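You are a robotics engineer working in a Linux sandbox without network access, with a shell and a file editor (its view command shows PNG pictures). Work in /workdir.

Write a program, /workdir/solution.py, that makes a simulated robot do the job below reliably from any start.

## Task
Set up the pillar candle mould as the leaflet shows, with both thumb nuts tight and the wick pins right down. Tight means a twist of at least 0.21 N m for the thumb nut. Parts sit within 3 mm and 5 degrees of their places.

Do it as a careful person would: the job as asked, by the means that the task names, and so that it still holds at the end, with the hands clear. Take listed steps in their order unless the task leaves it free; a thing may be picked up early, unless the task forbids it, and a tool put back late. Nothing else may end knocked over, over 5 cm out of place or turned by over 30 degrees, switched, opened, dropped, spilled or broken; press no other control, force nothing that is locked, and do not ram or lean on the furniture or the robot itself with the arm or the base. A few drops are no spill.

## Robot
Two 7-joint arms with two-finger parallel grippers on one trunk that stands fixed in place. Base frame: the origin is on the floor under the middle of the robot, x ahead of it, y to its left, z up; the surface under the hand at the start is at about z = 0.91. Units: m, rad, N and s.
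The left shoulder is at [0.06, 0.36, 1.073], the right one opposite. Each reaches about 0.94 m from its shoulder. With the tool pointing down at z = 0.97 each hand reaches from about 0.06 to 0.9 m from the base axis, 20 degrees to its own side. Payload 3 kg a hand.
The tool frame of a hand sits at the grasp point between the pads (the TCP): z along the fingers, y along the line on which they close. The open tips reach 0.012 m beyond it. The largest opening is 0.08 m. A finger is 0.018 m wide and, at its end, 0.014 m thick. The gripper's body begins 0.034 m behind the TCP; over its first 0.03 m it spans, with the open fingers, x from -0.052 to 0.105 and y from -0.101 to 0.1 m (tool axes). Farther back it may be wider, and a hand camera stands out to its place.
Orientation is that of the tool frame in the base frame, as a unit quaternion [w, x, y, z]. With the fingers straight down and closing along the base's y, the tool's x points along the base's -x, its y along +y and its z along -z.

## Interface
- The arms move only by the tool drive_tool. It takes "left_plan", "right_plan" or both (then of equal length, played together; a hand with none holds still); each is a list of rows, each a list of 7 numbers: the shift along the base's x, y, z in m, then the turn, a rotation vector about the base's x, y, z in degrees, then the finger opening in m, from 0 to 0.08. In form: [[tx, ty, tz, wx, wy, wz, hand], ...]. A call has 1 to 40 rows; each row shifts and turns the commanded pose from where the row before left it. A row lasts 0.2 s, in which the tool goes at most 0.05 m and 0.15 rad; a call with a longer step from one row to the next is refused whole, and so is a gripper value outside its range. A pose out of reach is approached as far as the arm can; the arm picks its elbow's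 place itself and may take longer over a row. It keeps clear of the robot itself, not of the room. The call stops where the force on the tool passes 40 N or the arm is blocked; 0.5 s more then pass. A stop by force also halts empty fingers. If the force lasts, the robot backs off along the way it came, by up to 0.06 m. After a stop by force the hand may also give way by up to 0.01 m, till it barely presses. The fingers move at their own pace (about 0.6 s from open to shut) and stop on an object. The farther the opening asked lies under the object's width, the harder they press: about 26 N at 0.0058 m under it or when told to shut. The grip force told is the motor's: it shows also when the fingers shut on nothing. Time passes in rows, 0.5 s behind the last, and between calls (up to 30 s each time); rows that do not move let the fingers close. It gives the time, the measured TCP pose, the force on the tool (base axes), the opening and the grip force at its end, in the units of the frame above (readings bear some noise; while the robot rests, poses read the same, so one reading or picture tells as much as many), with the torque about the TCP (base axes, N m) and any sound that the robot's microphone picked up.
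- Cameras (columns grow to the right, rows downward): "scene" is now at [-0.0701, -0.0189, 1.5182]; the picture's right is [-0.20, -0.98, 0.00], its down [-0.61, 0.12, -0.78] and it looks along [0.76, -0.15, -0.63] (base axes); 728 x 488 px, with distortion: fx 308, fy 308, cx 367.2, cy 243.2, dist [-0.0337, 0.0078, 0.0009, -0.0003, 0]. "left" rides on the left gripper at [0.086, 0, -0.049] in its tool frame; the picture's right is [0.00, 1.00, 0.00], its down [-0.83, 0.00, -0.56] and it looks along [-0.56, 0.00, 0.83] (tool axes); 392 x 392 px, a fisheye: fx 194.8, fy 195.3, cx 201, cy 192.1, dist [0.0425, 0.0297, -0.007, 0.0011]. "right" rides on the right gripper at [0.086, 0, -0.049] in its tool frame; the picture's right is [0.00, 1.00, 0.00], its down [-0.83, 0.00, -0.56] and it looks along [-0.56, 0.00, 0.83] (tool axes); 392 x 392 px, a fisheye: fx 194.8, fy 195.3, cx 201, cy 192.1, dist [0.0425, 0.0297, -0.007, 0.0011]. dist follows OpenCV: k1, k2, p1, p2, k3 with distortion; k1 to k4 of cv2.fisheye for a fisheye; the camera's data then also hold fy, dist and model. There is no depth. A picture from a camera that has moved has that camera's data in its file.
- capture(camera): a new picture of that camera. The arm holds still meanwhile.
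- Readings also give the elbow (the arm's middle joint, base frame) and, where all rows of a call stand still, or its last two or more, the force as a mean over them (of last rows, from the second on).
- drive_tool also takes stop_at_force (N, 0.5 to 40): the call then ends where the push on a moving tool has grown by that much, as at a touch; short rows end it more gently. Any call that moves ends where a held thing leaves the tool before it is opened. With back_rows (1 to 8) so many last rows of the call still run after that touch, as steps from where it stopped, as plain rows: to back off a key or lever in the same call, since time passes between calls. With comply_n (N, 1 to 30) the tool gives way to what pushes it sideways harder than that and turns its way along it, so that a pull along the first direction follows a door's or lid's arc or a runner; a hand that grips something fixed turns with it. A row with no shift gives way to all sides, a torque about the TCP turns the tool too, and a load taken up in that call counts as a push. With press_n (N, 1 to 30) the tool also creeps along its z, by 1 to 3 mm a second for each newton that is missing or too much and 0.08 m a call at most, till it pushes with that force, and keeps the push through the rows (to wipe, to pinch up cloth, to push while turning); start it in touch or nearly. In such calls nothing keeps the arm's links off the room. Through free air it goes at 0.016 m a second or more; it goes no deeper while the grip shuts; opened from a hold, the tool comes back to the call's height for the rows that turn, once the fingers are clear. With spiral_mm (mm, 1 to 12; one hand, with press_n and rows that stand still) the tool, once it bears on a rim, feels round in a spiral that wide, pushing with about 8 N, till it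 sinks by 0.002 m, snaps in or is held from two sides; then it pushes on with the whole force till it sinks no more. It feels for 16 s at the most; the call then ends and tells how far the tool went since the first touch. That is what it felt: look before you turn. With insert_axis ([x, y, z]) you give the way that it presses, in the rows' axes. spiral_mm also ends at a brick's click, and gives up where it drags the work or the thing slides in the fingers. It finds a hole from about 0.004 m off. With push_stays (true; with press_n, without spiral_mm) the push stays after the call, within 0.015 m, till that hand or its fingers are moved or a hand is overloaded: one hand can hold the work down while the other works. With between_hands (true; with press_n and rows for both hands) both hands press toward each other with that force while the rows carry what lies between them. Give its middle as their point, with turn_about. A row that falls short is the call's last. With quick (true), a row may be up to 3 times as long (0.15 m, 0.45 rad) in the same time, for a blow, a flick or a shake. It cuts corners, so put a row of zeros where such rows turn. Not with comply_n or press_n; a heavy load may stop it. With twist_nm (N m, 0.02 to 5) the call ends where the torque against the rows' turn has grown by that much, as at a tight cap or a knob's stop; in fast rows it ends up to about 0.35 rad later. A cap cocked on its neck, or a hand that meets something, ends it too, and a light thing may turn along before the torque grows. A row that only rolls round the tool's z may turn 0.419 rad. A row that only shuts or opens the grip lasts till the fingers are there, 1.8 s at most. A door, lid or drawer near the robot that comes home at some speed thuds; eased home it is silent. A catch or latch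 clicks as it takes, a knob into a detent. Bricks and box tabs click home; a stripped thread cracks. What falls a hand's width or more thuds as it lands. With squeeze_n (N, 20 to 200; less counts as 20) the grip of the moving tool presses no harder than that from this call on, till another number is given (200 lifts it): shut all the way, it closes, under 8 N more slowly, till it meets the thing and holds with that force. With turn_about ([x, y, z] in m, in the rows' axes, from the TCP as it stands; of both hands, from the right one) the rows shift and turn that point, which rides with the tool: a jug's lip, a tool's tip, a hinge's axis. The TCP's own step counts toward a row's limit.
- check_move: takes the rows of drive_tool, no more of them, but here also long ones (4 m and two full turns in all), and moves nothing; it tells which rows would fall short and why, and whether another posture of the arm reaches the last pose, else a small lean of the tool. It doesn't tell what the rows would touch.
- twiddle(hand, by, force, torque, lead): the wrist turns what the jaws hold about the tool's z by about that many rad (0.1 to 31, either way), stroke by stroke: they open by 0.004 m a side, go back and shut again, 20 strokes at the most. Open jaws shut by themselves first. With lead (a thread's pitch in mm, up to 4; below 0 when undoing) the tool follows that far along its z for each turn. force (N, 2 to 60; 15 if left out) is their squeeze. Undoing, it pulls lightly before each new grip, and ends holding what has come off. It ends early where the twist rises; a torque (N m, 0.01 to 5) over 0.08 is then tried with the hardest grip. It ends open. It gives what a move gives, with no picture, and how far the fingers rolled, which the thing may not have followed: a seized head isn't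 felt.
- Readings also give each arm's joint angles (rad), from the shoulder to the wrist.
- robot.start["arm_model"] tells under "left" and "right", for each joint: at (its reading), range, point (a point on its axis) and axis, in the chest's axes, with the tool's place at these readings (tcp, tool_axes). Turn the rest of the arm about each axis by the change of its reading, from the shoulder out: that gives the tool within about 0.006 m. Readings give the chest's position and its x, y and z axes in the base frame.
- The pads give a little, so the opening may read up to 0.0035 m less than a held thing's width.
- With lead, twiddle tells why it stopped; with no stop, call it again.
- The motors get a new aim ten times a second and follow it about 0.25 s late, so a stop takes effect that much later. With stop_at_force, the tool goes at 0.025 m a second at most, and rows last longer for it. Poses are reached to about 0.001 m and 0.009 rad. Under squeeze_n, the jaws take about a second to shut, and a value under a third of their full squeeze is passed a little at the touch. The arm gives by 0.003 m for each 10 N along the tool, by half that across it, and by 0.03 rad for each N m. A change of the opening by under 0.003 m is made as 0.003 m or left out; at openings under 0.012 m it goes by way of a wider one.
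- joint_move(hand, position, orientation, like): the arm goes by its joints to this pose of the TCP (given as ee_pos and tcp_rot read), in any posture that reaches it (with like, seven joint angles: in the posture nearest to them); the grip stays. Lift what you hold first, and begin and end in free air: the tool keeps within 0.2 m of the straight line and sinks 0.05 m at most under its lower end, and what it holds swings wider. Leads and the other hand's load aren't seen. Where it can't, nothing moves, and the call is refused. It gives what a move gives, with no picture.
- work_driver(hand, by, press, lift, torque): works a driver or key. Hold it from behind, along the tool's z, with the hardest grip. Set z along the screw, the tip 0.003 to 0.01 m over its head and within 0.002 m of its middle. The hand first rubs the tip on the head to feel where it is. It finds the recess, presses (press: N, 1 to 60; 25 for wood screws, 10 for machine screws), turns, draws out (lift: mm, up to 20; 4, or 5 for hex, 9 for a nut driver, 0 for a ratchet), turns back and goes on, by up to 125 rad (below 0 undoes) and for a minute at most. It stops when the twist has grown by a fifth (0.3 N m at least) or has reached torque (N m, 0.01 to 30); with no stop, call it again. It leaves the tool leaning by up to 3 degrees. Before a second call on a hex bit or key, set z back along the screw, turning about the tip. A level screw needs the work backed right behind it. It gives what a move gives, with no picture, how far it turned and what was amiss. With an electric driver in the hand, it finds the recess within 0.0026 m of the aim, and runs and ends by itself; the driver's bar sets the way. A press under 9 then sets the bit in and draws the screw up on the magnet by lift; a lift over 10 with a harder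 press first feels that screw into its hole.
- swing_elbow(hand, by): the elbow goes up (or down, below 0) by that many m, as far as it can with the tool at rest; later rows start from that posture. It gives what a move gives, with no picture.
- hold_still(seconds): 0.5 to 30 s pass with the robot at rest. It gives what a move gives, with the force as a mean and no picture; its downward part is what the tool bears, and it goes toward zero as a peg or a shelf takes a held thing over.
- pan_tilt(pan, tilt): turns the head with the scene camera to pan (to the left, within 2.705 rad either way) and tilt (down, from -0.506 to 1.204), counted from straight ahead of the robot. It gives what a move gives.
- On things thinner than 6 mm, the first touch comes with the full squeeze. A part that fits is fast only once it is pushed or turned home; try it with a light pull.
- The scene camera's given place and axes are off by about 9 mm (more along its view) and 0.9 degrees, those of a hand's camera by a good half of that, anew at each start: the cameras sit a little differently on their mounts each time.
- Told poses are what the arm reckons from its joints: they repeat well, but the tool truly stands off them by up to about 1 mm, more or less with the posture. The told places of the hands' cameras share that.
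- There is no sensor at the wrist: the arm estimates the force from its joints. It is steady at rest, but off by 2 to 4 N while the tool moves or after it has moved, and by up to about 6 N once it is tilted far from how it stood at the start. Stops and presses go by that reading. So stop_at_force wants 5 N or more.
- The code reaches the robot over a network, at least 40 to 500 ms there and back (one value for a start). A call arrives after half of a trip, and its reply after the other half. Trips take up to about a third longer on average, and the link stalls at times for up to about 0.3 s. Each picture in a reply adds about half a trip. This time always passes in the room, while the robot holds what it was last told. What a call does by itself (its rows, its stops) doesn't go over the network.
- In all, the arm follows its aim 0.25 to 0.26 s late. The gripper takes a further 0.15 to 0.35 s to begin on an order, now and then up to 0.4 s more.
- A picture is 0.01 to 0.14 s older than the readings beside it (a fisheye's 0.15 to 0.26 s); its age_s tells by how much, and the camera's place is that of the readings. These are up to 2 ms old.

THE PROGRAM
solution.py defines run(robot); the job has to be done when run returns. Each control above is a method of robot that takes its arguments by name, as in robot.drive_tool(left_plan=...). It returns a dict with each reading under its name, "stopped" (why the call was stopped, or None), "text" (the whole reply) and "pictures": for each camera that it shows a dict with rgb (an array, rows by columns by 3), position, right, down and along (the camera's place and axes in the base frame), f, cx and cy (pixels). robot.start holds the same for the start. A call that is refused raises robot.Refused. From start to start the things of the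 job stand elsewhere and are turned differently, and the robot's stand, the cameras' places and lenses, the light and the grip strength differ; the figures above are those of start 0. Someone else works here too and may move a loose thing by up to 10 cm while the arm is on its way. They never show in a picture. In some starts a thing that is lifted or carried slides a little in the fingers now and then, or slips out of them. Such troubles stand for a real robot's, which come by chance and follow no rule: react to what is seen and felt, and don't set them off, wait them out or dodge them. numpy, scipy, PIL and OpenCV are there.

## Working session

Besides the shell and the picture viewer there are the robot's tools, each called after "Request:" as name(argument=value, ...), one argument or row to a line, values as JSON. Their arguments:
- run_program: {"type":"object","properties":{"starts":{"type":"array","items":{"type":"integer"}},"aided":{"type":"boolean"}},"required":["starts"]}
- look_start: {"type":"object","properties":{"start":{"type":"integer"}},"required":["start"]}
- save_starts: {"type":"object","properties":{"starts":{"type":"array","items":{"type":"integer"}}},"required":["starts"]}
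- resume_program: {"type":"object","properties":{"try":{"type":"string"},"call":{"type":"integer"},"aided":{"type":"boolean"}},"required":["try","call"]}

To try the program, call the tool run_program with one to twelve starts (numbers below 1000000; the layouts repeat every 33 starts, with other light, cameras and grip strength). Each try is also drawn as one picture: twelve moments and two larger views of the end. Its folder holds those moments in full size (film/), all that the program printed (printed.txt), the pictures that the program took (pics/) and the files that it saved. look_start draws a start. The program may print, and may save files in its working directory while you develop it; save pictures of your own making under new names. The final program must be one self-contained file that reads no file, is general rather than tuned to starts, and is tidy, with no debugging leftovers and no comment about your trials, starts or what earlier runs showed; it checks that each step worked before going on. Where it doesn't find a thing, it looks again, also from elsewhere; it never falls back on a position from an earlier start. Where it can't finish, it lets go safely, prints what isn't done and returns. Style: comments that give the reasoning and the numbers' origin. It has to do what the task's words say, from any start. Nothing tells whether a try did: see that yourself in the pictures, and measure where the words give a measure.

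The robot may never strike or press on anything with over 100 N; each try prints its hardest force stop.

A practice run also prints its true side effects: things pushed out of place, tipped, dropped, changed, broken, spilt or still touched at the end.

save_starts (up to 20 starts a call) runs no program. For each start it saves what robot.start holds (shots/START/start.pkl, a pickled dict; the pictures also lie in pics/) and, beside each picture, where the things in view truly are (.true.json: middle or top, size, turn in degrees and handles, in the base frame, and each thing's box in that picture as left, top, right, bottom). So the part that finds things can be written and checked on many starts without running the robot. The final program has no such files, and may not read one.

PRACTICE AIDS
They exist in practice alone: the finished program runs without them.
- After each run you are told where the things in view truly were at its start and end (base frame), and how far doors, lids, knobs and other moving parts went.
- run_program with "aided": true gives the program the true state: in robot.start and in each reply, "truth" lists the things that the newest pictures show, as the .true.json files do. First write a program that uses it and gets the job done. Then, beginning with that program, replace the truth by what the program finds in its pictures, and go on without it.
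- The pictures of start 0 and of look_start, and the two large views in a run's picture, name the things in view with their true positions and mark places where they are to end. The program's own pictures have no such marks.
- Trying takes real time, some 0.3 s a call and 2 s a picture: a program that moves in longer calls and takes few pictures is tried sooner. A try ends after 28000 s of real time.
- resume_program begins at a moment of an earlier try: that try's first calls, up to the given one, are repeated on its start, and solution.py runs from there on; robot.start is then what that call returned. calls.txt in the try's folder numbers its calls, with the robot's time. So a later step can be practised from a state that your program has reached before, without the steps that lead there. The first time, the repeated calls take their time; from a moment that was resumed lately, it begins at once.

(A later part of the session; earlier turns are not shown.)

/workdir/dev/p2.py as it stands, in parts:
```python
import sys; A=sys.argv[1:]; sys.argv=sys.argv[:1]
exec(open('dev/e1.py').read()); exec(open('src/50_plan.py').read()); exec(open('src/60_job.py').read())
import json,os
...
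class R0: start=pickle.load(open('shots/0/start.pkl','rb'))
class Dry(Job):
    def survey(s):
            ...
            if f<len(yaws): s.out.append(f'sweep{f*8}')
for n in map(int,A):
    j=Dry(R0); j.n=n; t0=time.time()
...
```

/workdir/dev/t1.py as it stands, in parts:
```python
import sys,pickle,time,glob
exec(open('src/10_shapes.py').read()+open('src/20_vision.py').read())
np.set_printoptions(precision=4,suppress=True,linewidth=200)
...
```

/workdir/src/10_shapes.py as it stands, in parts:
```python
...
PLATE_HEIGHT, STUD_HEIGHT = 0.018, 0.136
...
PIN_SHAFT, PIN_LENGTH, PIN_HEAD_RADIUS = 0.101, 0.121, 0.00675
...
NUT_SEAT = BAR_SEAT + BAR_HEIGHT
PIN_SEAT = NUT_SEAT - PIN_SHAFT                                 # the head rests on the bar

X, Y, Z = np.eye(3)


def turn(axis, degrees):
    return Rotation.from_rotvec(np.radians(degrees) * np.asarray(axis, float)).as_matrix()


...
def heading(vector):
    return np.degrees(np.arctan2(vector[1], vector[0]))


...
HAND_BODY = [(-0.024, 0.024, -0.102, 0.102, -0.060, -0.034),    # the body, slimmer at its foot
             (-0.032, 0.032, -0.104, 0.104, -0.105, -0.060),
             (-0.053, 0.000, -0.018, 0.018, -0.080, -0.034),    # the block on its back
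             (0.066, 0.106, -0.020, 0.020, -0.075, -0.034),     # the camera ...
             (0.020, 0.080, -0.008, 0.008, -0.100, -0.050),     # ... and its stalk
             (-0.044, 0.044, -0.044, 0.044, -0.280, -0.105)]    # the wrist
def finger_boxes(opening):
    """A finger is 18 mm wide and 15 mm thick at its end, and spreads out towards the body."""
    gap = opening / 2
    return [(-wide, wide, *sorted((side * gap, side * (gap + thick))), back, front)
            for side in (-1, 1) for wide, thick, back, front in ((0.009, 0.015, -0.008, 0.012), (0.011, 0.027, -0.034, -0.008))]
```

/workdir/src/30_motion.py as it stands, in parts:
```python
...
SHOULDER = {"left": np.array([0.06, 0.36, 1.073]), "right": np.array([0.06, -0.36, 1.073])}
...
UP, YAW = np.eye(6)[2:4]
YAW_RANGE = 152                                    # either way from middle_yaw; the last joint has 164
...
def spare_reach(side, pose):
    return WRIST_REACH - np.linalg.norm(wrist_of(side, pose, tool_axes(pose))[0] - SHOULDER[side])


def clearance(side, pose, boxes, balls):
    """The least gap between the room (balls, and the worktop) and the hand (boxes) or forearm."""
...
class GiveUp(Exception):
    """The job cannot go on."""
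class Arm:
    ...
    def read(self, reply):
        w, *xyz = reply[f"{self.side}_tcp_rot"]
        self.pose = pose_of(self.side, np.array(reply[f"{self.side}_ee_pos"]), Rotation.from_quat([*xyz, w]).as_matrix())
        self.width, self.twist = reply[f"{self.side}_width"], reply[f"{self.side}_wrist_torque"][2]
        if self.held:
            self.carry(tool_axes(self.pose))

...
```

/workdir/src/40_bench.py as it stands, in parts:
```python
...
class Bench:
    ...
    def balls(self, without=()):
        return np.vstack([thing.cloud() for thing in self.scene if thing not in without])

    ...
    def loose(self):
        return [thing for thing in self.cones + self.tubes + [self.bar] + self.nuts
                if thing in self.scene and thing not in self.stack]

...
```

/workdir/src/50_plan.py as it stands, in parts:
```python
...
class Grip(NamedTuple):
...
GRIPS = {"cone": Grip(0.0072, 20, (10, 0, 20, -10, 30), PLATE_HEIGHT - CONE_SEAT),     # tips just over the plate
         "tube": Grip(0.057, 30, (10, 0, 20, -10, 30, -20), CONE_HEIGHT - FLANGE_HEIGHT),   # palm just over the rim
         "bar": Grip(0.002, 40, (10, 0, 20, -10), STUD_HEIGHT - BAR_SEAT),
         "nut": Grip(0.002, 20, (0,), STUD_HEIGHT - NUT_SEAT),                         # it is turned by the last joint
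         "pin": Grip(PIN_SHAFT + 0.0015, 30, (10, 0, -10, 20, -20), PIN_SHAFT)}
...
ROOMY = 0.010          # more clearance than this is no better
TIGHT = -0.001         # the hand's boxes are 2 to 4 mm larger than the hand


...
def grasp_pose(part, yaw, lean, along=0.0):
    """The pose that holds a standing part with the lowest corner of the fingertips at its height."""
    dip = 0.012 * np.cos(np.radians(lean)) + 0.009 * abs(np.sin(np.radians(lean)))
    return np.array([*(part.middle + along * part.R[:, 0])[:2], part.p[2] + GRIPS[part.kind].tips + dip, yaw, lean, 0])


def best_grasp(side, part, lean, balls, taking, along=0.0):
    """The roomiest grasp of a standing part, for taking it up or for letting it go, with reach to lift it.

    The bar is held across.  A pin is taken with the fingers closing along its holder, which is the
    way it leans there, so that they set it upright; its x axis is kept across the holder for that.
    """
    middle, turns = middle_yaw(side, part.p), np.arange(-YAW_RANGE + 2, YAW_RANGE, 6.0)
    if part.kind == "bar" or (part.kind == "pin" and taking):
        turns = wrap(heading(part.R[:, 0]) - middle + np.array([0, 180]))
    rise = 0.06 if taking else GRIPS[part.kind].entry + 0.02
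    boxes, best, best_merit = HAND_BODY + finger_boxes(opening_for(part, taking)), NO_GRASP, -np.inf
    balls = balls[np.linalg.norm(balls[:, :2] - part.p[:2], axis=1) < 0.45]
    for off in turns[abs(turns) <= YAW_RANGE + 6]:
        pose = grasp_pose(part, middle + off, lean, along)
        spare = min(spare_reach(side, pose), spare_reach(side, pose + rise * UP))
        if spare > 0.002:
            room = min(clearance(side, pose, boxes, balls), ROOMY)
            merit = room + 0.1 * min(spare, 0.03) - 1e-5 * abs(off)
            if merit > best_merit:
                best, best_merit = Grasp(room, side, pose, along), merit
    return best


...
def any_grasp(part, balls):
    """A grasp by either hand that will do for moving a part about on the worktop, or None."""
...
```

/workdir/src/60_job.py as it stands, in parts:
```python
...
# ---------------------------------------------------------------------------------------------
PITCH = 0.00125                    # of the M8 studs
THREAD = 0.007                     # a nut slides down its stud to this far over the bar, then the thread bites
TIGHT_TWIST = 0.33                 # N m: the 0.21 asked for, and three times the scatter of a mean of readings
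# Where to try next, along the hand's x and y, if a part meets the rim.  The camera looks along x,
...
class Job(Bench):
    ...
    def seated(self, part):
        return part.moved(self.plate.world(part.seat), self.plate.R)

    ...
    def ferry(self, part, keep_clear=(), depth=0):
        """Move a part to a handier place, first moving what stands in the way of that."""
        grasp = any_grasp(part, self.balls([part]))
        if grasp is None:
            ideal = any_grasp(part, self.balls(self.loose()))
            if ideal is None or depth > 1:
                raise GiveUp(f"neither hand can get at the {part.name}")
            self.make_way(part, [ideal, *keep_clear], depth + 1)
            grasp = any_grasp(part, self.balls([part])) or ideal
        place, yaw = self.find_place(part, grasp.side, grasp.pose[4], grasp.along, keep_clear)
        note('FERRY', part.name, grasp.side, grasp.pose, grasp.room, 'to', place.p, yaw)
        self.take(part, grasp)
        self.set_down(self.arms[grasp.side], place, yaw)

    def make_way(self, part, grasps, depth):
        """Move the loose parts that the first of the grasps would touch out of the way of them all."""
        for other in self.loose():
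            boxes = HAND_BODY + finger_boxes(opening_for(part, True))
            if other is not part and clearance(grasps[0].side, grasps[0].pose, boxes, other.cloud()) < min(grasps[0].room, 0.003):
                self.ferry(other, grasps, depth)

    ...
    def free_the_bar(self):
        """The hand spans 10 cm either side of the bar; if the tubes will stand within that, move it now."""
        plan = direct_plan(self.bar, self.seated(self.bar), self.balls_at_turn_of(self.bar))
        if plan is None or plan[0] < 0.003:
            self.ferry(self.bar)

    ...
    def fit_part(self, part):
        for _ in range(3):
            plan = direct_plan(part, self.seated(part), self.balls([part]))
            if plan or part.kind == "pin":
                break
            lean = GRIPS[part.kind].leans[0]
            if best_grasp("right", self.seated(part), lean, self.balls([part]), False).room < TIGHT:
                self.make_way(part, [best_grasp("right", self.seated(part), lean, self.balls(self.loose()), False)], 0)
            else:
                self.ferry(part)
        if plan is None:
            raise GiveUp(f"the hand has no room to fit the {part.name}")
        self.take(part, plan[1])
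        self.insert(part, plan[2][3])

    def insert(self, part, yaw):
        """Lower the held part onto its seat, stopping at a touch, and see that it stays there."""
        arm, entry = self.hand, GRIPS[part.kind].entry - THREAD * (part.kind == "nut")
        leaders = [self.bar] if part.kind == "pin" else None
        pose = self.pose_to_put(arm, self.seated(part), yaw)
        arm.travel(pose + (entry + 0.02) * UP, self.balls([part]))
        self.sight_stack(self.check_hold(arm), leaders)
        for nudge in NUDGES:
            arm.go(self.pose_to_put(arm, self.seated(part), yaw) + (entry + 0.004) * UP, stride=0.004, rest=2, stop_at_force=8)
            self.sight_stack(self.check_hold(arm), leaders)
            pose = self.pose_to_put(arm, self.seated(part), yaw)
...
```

```bash
cd /workdir && cat > dev/p3.py <<'EOF'
import sys; sys.argv=sys.argv[:1]
t=open('dev/p2.py').read(); exec(t[:t.index('for n in map(int,A)')])
for n,name in((7,'medium cone'),(26,'narrow tube')):
    j=Dry(R0); j.n=n; j.survey(); part=[p for p in j.order if p.name==name][0]; L=[t for t in j.scene if t.kind=='leaflet'][0]
    print(n,part.p,np.linalg.norm(part.p[:2]-SHOULDER['left'][:2]),'leaflet',L.p,heading(L.R[:,0]))
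    b=j.balls(j.loose())
    for lean in(35,40,45,50,55,60,65):
        row=[]
        for yaw in range(-250,-150,8):
            p=grasp_pose(part,yaw,lean); row.append(f"{spare_reach('left',p)*1000:4.0f}/{spare_reach('left',p+0.06*UP)*1000:3.0f}/{clearance('left',p,HAND_BODY+finger_boxes(0.07),b)*1000:3.0f}")
        print(lean,' '.join(row))
j=Dry(R0); j.n=25; j.survey()
for k in j.nuts:
    s=j.seated(k); p=grasp_pose(s,0,0); print(s.p,[round(spare_reach('right',p+h*UP),4) for h in(0,0.02,0.04,0.06)])
EOF
python3 dev/p3.py
```

```text
7 [0.9318 0.0705 0.91  ] 0.918662495886651 leaflet [ 0.8523 -0.2     0.91  ] -1.5000000000000002
35  -56/-58/ -2  -45/-47/  2  -36/-37/  5  -28/-29/  7  -22/-23/ -0  -18/-19/ -6  -16/-17/-11  -16/-17/-13  -19/-19/-12  -23/-24/-15  -29/-30/-22  -36/-38/-22  -46/-47/-22
40  -50/-51/  1  -38/-39/  3  -28/-28/  9  -20/-20/  9  -14/-13/  2  -10/ -9/ -4   -7/ -7/-10   -8/ -7/-12  -10/ -9/-12  -14/-14/ -9  -21/-21/-17  -29/-29/-22  -39/-40/-22
45  -46/-46/  1  -34/-33/  6  -23/-22/  9  -14/-13/  9   -8/ -6/  5   -3/ -1/ -3   -1/  2/ -9   -1/  2/-13   -3/ -1/-12   -8/ -6/ -9  -15/-13/-16  -24/-23/-21  -35/-34/-22
50  -44/-42/  3  -31/-29/  3  -20/-17/  3  -11/ -7/  3   -3/  0/  3    2/  5/  1    4/  8/ -5    4/  8/-12    1/  5/-13   -4/ -0/ -8  -12/ -8/-15  -21/-18/-21  -32/-30/-22
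55  -43/-40/ -2  -31/-27/ -2  -19/-15/ -2  -10/ -5/ -2   -2/  4/ -2    4/  9/ -2    7/ 12/ -5    7/ 12/-12    3/  9/-13   -2/  3/ -8  -10/ -5/-13  -20/-16/-22  -32/-28/-22
60  -46/-40/ -8  -33/-27/ -8  -21/-15/ -8  -11/ -4/ -8   -2/  5/-10    4/ 11/-11    7/ 14/-12    7/ 14/-12    3/ 11/-13   -3/  4/-10  -12/ -5/-13  -22/-16/-22  -34/-28/-22
65  -51/-44/-15  -38/-30/-22  -26/-17/-26  -14/ -6/-29   -5/  4/-30    1/ 10/-31    5/ 14/-32    5/ 14/-32    1/ 10/-31   -6/  3/-30  -15/ -7/-29  -27/-19/-40  -39/-32/-39
26 [0.928 0.038 0.91 ] 0.9258012745724647 leaflet [ 0.855 -0.2    0.91 ] 0.0
35  -61/-67/-16  -50/-56/-16  -41/-47/-16  -34/-39/-15  -29/-33/-13  -25/-30/-11  -24/-28/-10  -24/-29/ -9  -27/-32/ -9  -32/-36/-10  -38/-43/-13  -46/-52/-13  -57/-62/-19
40  -54/-59/-16  -43/-47/-16  -33/-37/-15  -25/-29/-14  -19/-22/-17  -15/-19/-17  -13/-17/-13  -14/-18/ -9  -17/-21/ -9  -22/-26/ -9  -29/-33/-13  -39/-43/-13  -49/-54/-14
45  -49/-53/-12  -37/-40/-15  -26/-29/-16  -18/-20/-16  -11/-13/-15   -7/ -9/-13   -5/ -7/-12   -6/ -8/ -9   -9/-11/ -8  -15/-17/ -6  -23/-25/-13  -32/-35/-13  -44/-47/-14
50  -46/-48/ -9  -33/-34/-10  -22/-23/ -9  -13/-13/ -8   -6/ -6/ -9   -1/ -2/ -9    1/  0/ -9    0/ -0/ -9   -4/ -4/ -6  -10/-10/ -6  -18/-19/-13  -28/-29/-13  -40/-42/-13
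55  -44/-44/ -6  -31/-31/ -5  -20/-19/ -6  -10/ -9/ -7   -2/ -1/ -4    3/  4/ -6    5/  6/ -8    4/  5/-10    0/  1/ -7   -6/ -5/ -6  -15/-15/-13  -26/-26/-13  -39/-39/-12
60  -45/-43/ -5  -32/-30/ -5  -20/-17/ -6   -9/ -7/ -7   -1/  2/ -3    4/  7/ -6    6/  9/ -6    5/  8/-10    1/  4/ -9   -6/ -3/ -6  -15/-13/-12  -27/-25/-13  -39/-38/-13
65  -48/-45/ -4  -35/-31/ -5  -23/-18/ -6  -11/ -7/ -7   -3/  2/ -3    3/  8/ -7    6/ 10/ -6    5/  9/ -8    0/  5/ -9   -7/ -3/ -6  -18/-14/-13  -30/-26/-13  -43/-40/-13
[ 0.6401 -0.1324  1.035 ] [np.float64(0.1464), np.float64(0.1396), np.float64(0.1322), np.float64(0.1242)]
[ 0.8219 -0.2416  1.035 ] [np.float64(0.0049), np.float64(-0.0005), np.float64(-0.0065), np.float64(-0.0129)]
```

```bash
cd /workdir && python3 - <<'EOF'
s=open('src/50_plan.py').read()
s=s.replace('''"nut": Grip(0.002, 20, (0,), STUD_HEIGHT - NUT_SEAT),                         # it''','''"nut": Grip(0.002, 20, (0,), STUD_HEIGHT - NUT_SEAT - THREAD),                # it''')
s=s.replace('''TIGHT = -0.001         # the hand's boxes are 2 to 4 mm larger than the hand
''','''SNUG = 0.002           # with less, it pays to make room first
TIGHT = -0.002         # the least that will do: the hand's boxes are 2 to 4 mm larger than the hand
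''')
s=s.replace('''    return np.array([*(part.middle + along * part.R[:, 0])[:2], part.p[2] + GRIPS[part.kind].tips + dip, yaw, lean, 0])
''','''    point = part.middle + along * part.R[:, 0]
    if lean > 42:      # at full stretch, hold it with the ends of the pads
        point = point + (0.008 if part.kind == "tube" else 0.003) * turn(Z, yaw) @ X
    return np.array([*point[:2], part.p[2] + GRIPS[part.kind].tips + dip, yaw, lean, 0])
''')
s=s.replace("np.arange(-YAW_RANGE + 2, YAW_RANGE, 6.0)","np.arange(-YAW_RANGE, YAW_RANGE + 1, 4.0)")
s=s.replace('''    rise = 0.06 if taking else GRIPS[part.kind].entry + 0.02
''','''    rise = (0.05 if part.kind == "pin" else 0.02) if taking else GRIPS[part.kind].entry + 0.003
''').replace("        if spare > 0.002:","        if spare > 0:")
open('src/50_plan.py','w').write(s)
s=open('src/10_shapes.py').read()
s=s.replace('''PIN_SEAT = NUT_SEAT - PIN_SHAFT                                 # the head rests on the bar
''','''PIN_SEAT = NUT_SEAT - PIN_SHAFT                                 # the head rests on the bar
PITCH = 0.00125                                                 # of the M8 studs
THREAD = 0.007                     # a nut slides down its stud to this far over the bar; then the thread bites
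''')
open('src/10_shapes.py','w').write(s)
s=open('src/60_job.py').read()
s=s.replace('''PITCH = 0.00125                    # of the M8 studs
THREAD = 0.007                     # a nut slides down its stud to this far over the bar, then the thread bites
''','')
s=s.replace('''GRIPS[part.kind].entry - THREAD * (part.kind == "nut")''','GRIPS[part.kind].entry')
s=s.replace('''        if grasp is None:
            ideal = any_grasp(part, self.balls(self.loose()))
            if ideal is None or depth > 1:
                raise GiveUp(f"neither hand can get at the {part.name}")
            self.make_way(part, [ideal, *keep_clear], depth + 1)
            grasp = any_grasp(part, self.balls([part])) or ideal
''','''        if (grasp is None or grasp.room < SNUG) and depth < 2 and (ideal := any_grasp(part, self.balls(self.loose()))):
            self.make_way(part, [ideal, *keep_clear], depth + 1)
            grasp = any_grasp(part, self.balls([part]))
        if grasp is None:
            raise GiveUp(f"neither hand can get at the {part.name}")
''')
s=s.replace('''            if plan or part.kind == "pin":''','''            if part.kind == "pin" or (plan and plan[0] > SNUG):''')
s=s.replace("self.balls([part]), False).room < TIGHT:","self.balls([part]), False).room < SNUG:")
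s=s.replace("if plan is None or plan[0] < 0.003:","if plan is None or plan[0] < 2 * SNUG:")
open('src/60_job.py','w').write(s)
EOF
python3 - <<'EOF'
import numpy as np
from scipy.spatial.transform import Rotation as R
print(R.from_euler('ZYX',[0,50,0],degrees=True).as_matrix()@np.diag([-1,1,-1.]))
EOF
```

```text
[[-0.64278761  0.         -0.76604444]
 [ 0.          1.          0.        ]
 [ 0.76604444  0.         -0.64278761]]
```

```bash
cd /workdir && wc -l src/*.py dev/*.py && cat src/10_shapes.py
```

```text
   221 src/10_shapes.py
   336 src/20_vision.py
   177 src/30_motion.py
   189 src/40_bench.py
   104 src/50_plan.py
   360 src/60_job.py
    60 dev/aid.py
    18 dev/ba1.py
   109 dev/ba2.py
    30 dev/base0.py
    25 dev/base1.py
    39 dev/base2.py
    52 dev/cam.py
    18 dev/chk1.py
    32 dev/col.py
    73 dev/core.py
    34 dev/e1.py
    15 dev/e2.py
    12 dev/e3.py
    13 dev/ex1.py
    37 dev/ex10.py
    19 dev/ex11.py
    21 dev/ex2.py
    22 dev/ex3.py
    24 dev/ex4.py
    19 dev/ex5.py
    16 dev/ex6.py
    11 dev/ex7.py
    14 dev/ex8.py
    23 dev/ex9.py
    15 dev/mklog.py
    12 dev/mont.py
    39 dev/p1.py
    32 dev/p2.py
    14 dev/p3.py
    33 dev/rect.py
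    20 dev/replay.py
    11 dev/summ.py
    19 dev/sv1.py
     6 dev/sv2.py
    24 dev/t1.py
     8 dev/t2.py
    14 dev/t3.py
    12 dev/t4.py
    22 dev/t5.py
    20 dev/t6.py
    37 dev/t7.py
    25 dev/wrap.py
  2486 total
"""Set up the pillar candle mould: cones, tubes, clamp bar, thumb nuts, wick pins.

Every part is found in the pictures of the hand cameras: first roughly by its colour, then
closely by fitting its outline.  The right hand assembles; the left one only brings near what
the right one cannot reach.  Lengths are in metres and angles in degrees.
"""
from typing import NamedTuple

import cv2
import numpy as np
from scipy.spatial.transform import Rotation

# ---------------------------------------------------------------------------------------------
# The parts.  Sizes are those of the mould kit, measured on it; heights count from a part's foot.
# ---------------------------------------------------------------------------------------------
TABLE = 0.910                      # the worktop's height, from the robot's description
SIZES = ("narrow", "medium", "wide")
CONE_COLOUR = dict(zip(SIZES, ("red", "yellow", "blue")))       # as the leaflet pairs them
CONE_RADIUS = dict(zip(SIZES, (0.0220, 0.0255, 0.0290)))
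TUBE_RADIUS = dict(zip(SIZES, (0.0210, 0.0245, 0.0280)))
POCKET_RADIUS = dict(zip(SIZES, (0.0231, 0.0267, 0.0303)))      # at the rim of the chamfer
POCKET_AT = dict(zip(SIZES, (-0.064, 0.0, 0.064)))              # along the plate, from its middle
STUD_AT = (-0.106, 0.106)
PLATE_HEIGHT, STUD_HEIGHT = 0.018, 0.136
FLANGE_HEIGHT, CONE_HEIGHT, TUBE_HEIGHT = 0.014, 0.024, 0.080
BAR_HEIGHT, NUT_HEIGHT, NUT_RADIUS = 0.012, 0.015, 0.0147
PIN_SHAFT, PIN_LENGTH, PIN_HEAD_RADIUS = 0.101, 0.121, 0.00675
WICK_HOLE_RADIUS = 0.0039                                       # in the bar, at the rim of the chamfer
PINS_IN_HOLDER = [(x, 0, 0.006) for x in (-0.045, 0, 0.045)]    # their feet, in the holder's frame
LEAFLET_LEAN = 29
# Where each part's foot ends up, above the plate's foot: the parts stack on one another.
CONE_SEAT = PLATE_HEIGHT - 0.006                                # the pockets are 6 mm deep
TUBE_SEAT = CONE_SEAT + FLANGE_HEIGHT
BAR_SEAT = TUBE_SEAT + TUBE_HEIGHT
NUT_SEAT = BAR_SEAT + BAR_HEIGHT
PIN_SEAT = NUT_SEAT - PIN_SHAFT                                 # the head rests on the bar
PITCH = 0.00125                                                 # of the M8 studs
THREAD = 0.007                     # a nut slides down its stud to this far over the bar; then the thread bites

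X, Y, Z = np.eye(3)


def turn(axis, degrees):
    return Rotation.from_rotvec(np.radians(degrees) * np.asarray(axis, float)).as_matrix()


def wrap(degrees):
    return (degrees + 180) % 360 - 180


def heading(vector):
    return np.degrees(np.arctan2(vector[1], vector[0]))


def angle_between(a, b):
    return np.degrees(np.arctan2(np.linalg.norm(np.cross(a, b)), np.dot(a, b)))


def unit(v):
    return v / (np.linalg.norm(v, axis=-1, keepdims=True) + 1e-12)


def ramp(value, zero, one):
    return np.clip((value - zero) / (one - zero), 0, 1)


class Solid:
    """An upright cylinder (no width given) or box in its part's own frame."""

    def __init__(self, half_length, bottom, top, half_width=None, x=0.0):
        self.round = half_width is None
        self.centre = np.array([x, 0, (bottom + top) / 2])
        self.half = np.array([half_length, half_width or half_length, (top - bottom) / 2])

    def entry(self, eye, points, grow):
        """For rays from eye through points: how far along each enters (1 = at its point), or inf."""
        o, d, half = eye - self.centre, points - eye + 1e-12, self.half + grow
        a, b = (-half - o) / d, (half - o) / d
        near, far = np.minimum(a, b).max(1), np.maximum(a, b).min(1)
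        if self.round:
            dd, od = (d[:, :2] ** 2).sum(1), d[:, :2] @ o[:2]
            room = od ** 2 - dd * (o[:2] @ o[:2] - half[0] ** 2)
            root = np.sqrt(np.maximum(room, 0))
            near = np.maximum(near, (-od - root) / dd)
            far = np.where(room > 0, np.minimum(far, (-od + root) / dd), -np.inf)
        return np.where((near < far) & (far > 0), near, np.inf)

    def edges(self, eye, spacing):
        """Points and tangents on all the curves that may bound the solid as seen from eye."""
        c, h = self.centre, self.half
        if not self.round:
            return [segment(c + h * (s * u + t * v - w), c + h * (s * u + t * v + w), spacing)
                    for u, v, w in ((X, Y, Z), (Y, Z, X), (Z, X, Y)) for s in (-1, 1) for t in (-1, 1)]
        curves = [circle(c + s * h[2] * Z, h[0], spacing) for s in (-1, 1)]
        away = np.linalg.norm((eye - c)[:2])
        if away > h[0]:
            for side in (-1, 1):
                rim = c + turn(Z, heading(eye - c) + side * np.degrees(np.arccos(h[0] / away))) @ X * h[0]
                curves.append(segment(rim - h[2] * Z, rim + h[2] * Z, spacing))
        return curves


def segment(a, b, spacing):
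    count = int(np.clip(np.linalg.norm(b - a) / spacing, 1, 50))
    return a + (b - a) * (np.arange(count)[:, None] + 0.5) / count, np.tile(unit(b - a), (count, 1))


def circle(centre, radius, spacing):
    count = int(np.clip(2 * np.pi * radius / spacing, 12, 60))
    t = np.arange(count) * 2 * np.pi / count
    out = np.stack([np.cos(t), np.sin(t), 0 * t], 1)
    return centre + radius * out, np.cross(Z, out)


def solids_of(kind, size):
    if kind == "cone":
        r = CONE_RADIUS[size]
        return [Solid(r, 0.0008, FLANGE_HEIGHT), Solid(r - 0.0042, FLANGE_HEIGHT - 0.001, 0.021),
                Solid(r - 0.0055, 0.020, CONE_HEIGHT)]
    if kind == "tube":
        return [Solid(TUBE_RADIUS[size], 0, TUBE_HEIGHT)]
    return {"plate": [Solid(0.125, 0, PLATE_HEIGHT, 0.042)] + [Solid(0.004, 0, STUD_HEIGHT, x=x) for x in STUD_AT],
            "bar": [Solid(0.120, 0, BAR_HEIGHT, 0.010)],
            "nut": [Solid(NUT_RADIUS, 0.004, NUT_HEIGHT), Solid(0.008, 0, 0.005)],
            "pin": [Solid(PIN_HEAD_RADIUS, PIN_SHAFT, PIN_LENGTH), Solid(0.00185, 0, PIN_SHAFT + 0.001)],
            "holder": [Solid(0.070, 0, 0.045, 0.025)],
            "leaflet": [Solid(0.003, 0, 0.305, 0.22)]}[kind]      # an A3 sheet, with 1 cm to spare each side


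class Thing:
    """A part: p is the middle of its foot, R its axes (x along it, z up when it stands)."""

    def __init__(self, kind, size=None, p=(0, 0, TABLE), R=np.eye(3)):
        self.kind, self.size = kind, size
        self.colour = CONE_COLOUR[size] if kind == "cone" else kind
        self.name = f"{size} {kind}" if size else kind
        self.p, self.R = np.array(p, float), np.array(R)
        self.solids = solids_of(kind, size)
        self.sighted = 0           # how many points of its outline the last fit had in sight ...
        self.support = 0.0         # ... and what share of them it found in the pictures
        self.seat = None           # where its foot belongs, in the plate's frame
        self.rims = {}             # the open holes in its top: place along it, and radius
        if kind in ("plate", "bar"):
            self.rims = {POCKET_AT[s]: POCKET_RADIUS[s] if kind == "plate" else WICK_HOLE_RADIUS for s in SIZES}

    def moved(self, p, R=None):
        return Thing(self.kind, self.size, p, self.R if R is None else R)

    def world(self, local):
        return self.p + np.asarray(local) @ self.R.T

    def local(self, world):
        return (world - self.p) @ self.R

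    @property
    def middle(self):
        """The middle of the main solid, which is the one that the fingers take."""
        return self.world(self.solids[0].centre)

    def entry(self, eye, points, grow=-0.00015):
        eye, points = self.local(eye), self.local(points)
        return np.min([solid.entry(eye, points, grow) for solid in self.solids], 0)

    def outline(self, eye, spacing):
        """The edges that show from eye: points, tangents, outward normals of their sight planes,
        and which of them are plain steps of brightness rather than the border of a colour."""
        eye, found = self.local(eye), []
        for solid in self.solids:
            if solid is not self.solids[0] and solid.half[0] < 0.6 * spacing:     # too thin to show two edges
                continue
            points, tangents = (np.vstack(part) for part in zip(*solid.edges(eye, spacing)))
            keep = np.all([np.isinf(other.entry(eye, points, -0.00015)) for other in self.solids], 0)
            if self.kind == "plate":               # its foot blends into its shadow; the studs' tips are rounded
                keep &= (points[:, 2] > PLATE_HEIGHT - 1e-6) & (points[:, 2] < STUD_HEIGHT - 0.003)
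            found.append((points[keep], tangents[keep], points[keep] - solid.centre, np.full(keep.sum(), self.kind == "plate")))
        for x, radius in self.rims.items():
            centre = np.array([x, 0, 2 * self.solids[0].half[2]])
            points, tangents = circle(centre, radius, spacing)
            if self.kind == "plate" or radius > 2 * spacing:
                found.append((points, tangents, points - centre, np.ones(len(points), bool)))
        points, tangents, outward, plain = (np.concatenate(part) for part in zip(*found))
        normals = unit(np.cross(tangents, points - eye))
        normals *= np.sign((normals * outward).sum(1))[:, None]
        return self.world(points), tangents @ self.R.T, normals @ self.R.T, plain

    def cloud(self):
        """Balls (x, y, z, radius) that cover the part's skin, for clearance tests."""
        balls = []
        for solid in self.solids:
            c, h = solid.centre, solid.half
            if solid.round and h[0] < 0.005:
                points, radius = np.linspace(c - h[2] * Z, c + (h[2] - 0.002) * Z, int(h[2] / 0.003) + 2), h[0]
            elif solid.round:
                levels = np.linspace(-h[2], h[2], int(h[2] / 0.008) + 2)
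                points, radius = np.vstack([circle(c + z * Z, h[0], 0.009)[0] for z in levels]), 0.0
            else:
                ticks = [np.linspace(-k, k, int(k / 0.006) + 2) for k in h]
                grid = np.stack(np.meshgrid(*ticks), -1).reshape(-1, 3)
                points, radius = c + grid[(abs(grid) > h - 1e-9).any(1)], 0.0
            balls.append(np.column_stack([self.world(points), np.full(len(points), radius)]))
        return np.vstack(balls)


# ---------------------------------------------------------------------------------------------
# The hand, in its tool frame (from the robot's description; boxes as x0, x1, y0, y1, z0, z1).
# ---------------------------------------------------------------------------------------------
HAND_BODY = [(-0.024, 0.024, -0.102, 0.102, -0.060, -0.034),    # the body, slimmer at its foot
             (-0.032, 0.032, -0.104, 0.104, -0.105, -0.060),
             (-0.053, 0.000, -0.018, 0.018, -0.080, -0.034),    # the block on its back
             (0.066, 0.106, -0.020, 0.020, -0.075, -0.034),     # the camera ...
             (0.020, 0.080, -0.008, 0.008, -0.100, -0.050),     # ... and its stalk
             (-0.044, 0.044, -0.044, 0.044, -0.280, -0.105)]    # the wrist


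def finger_boxes(opening):
    """A finger is 18 mm wide and 15 mm thick at its end, and spreads out towards the body."""
    gap = opening / 2
    return [(-wide, wide, *sorted((side * gap, side * (gap + thick))), back, front)
            for side in (-1, 1) for wide, thick, back, front in ((0.009, 0.015, -0.008, 0.012), (0.011, 0.027, -0.034, -0.008))]
```

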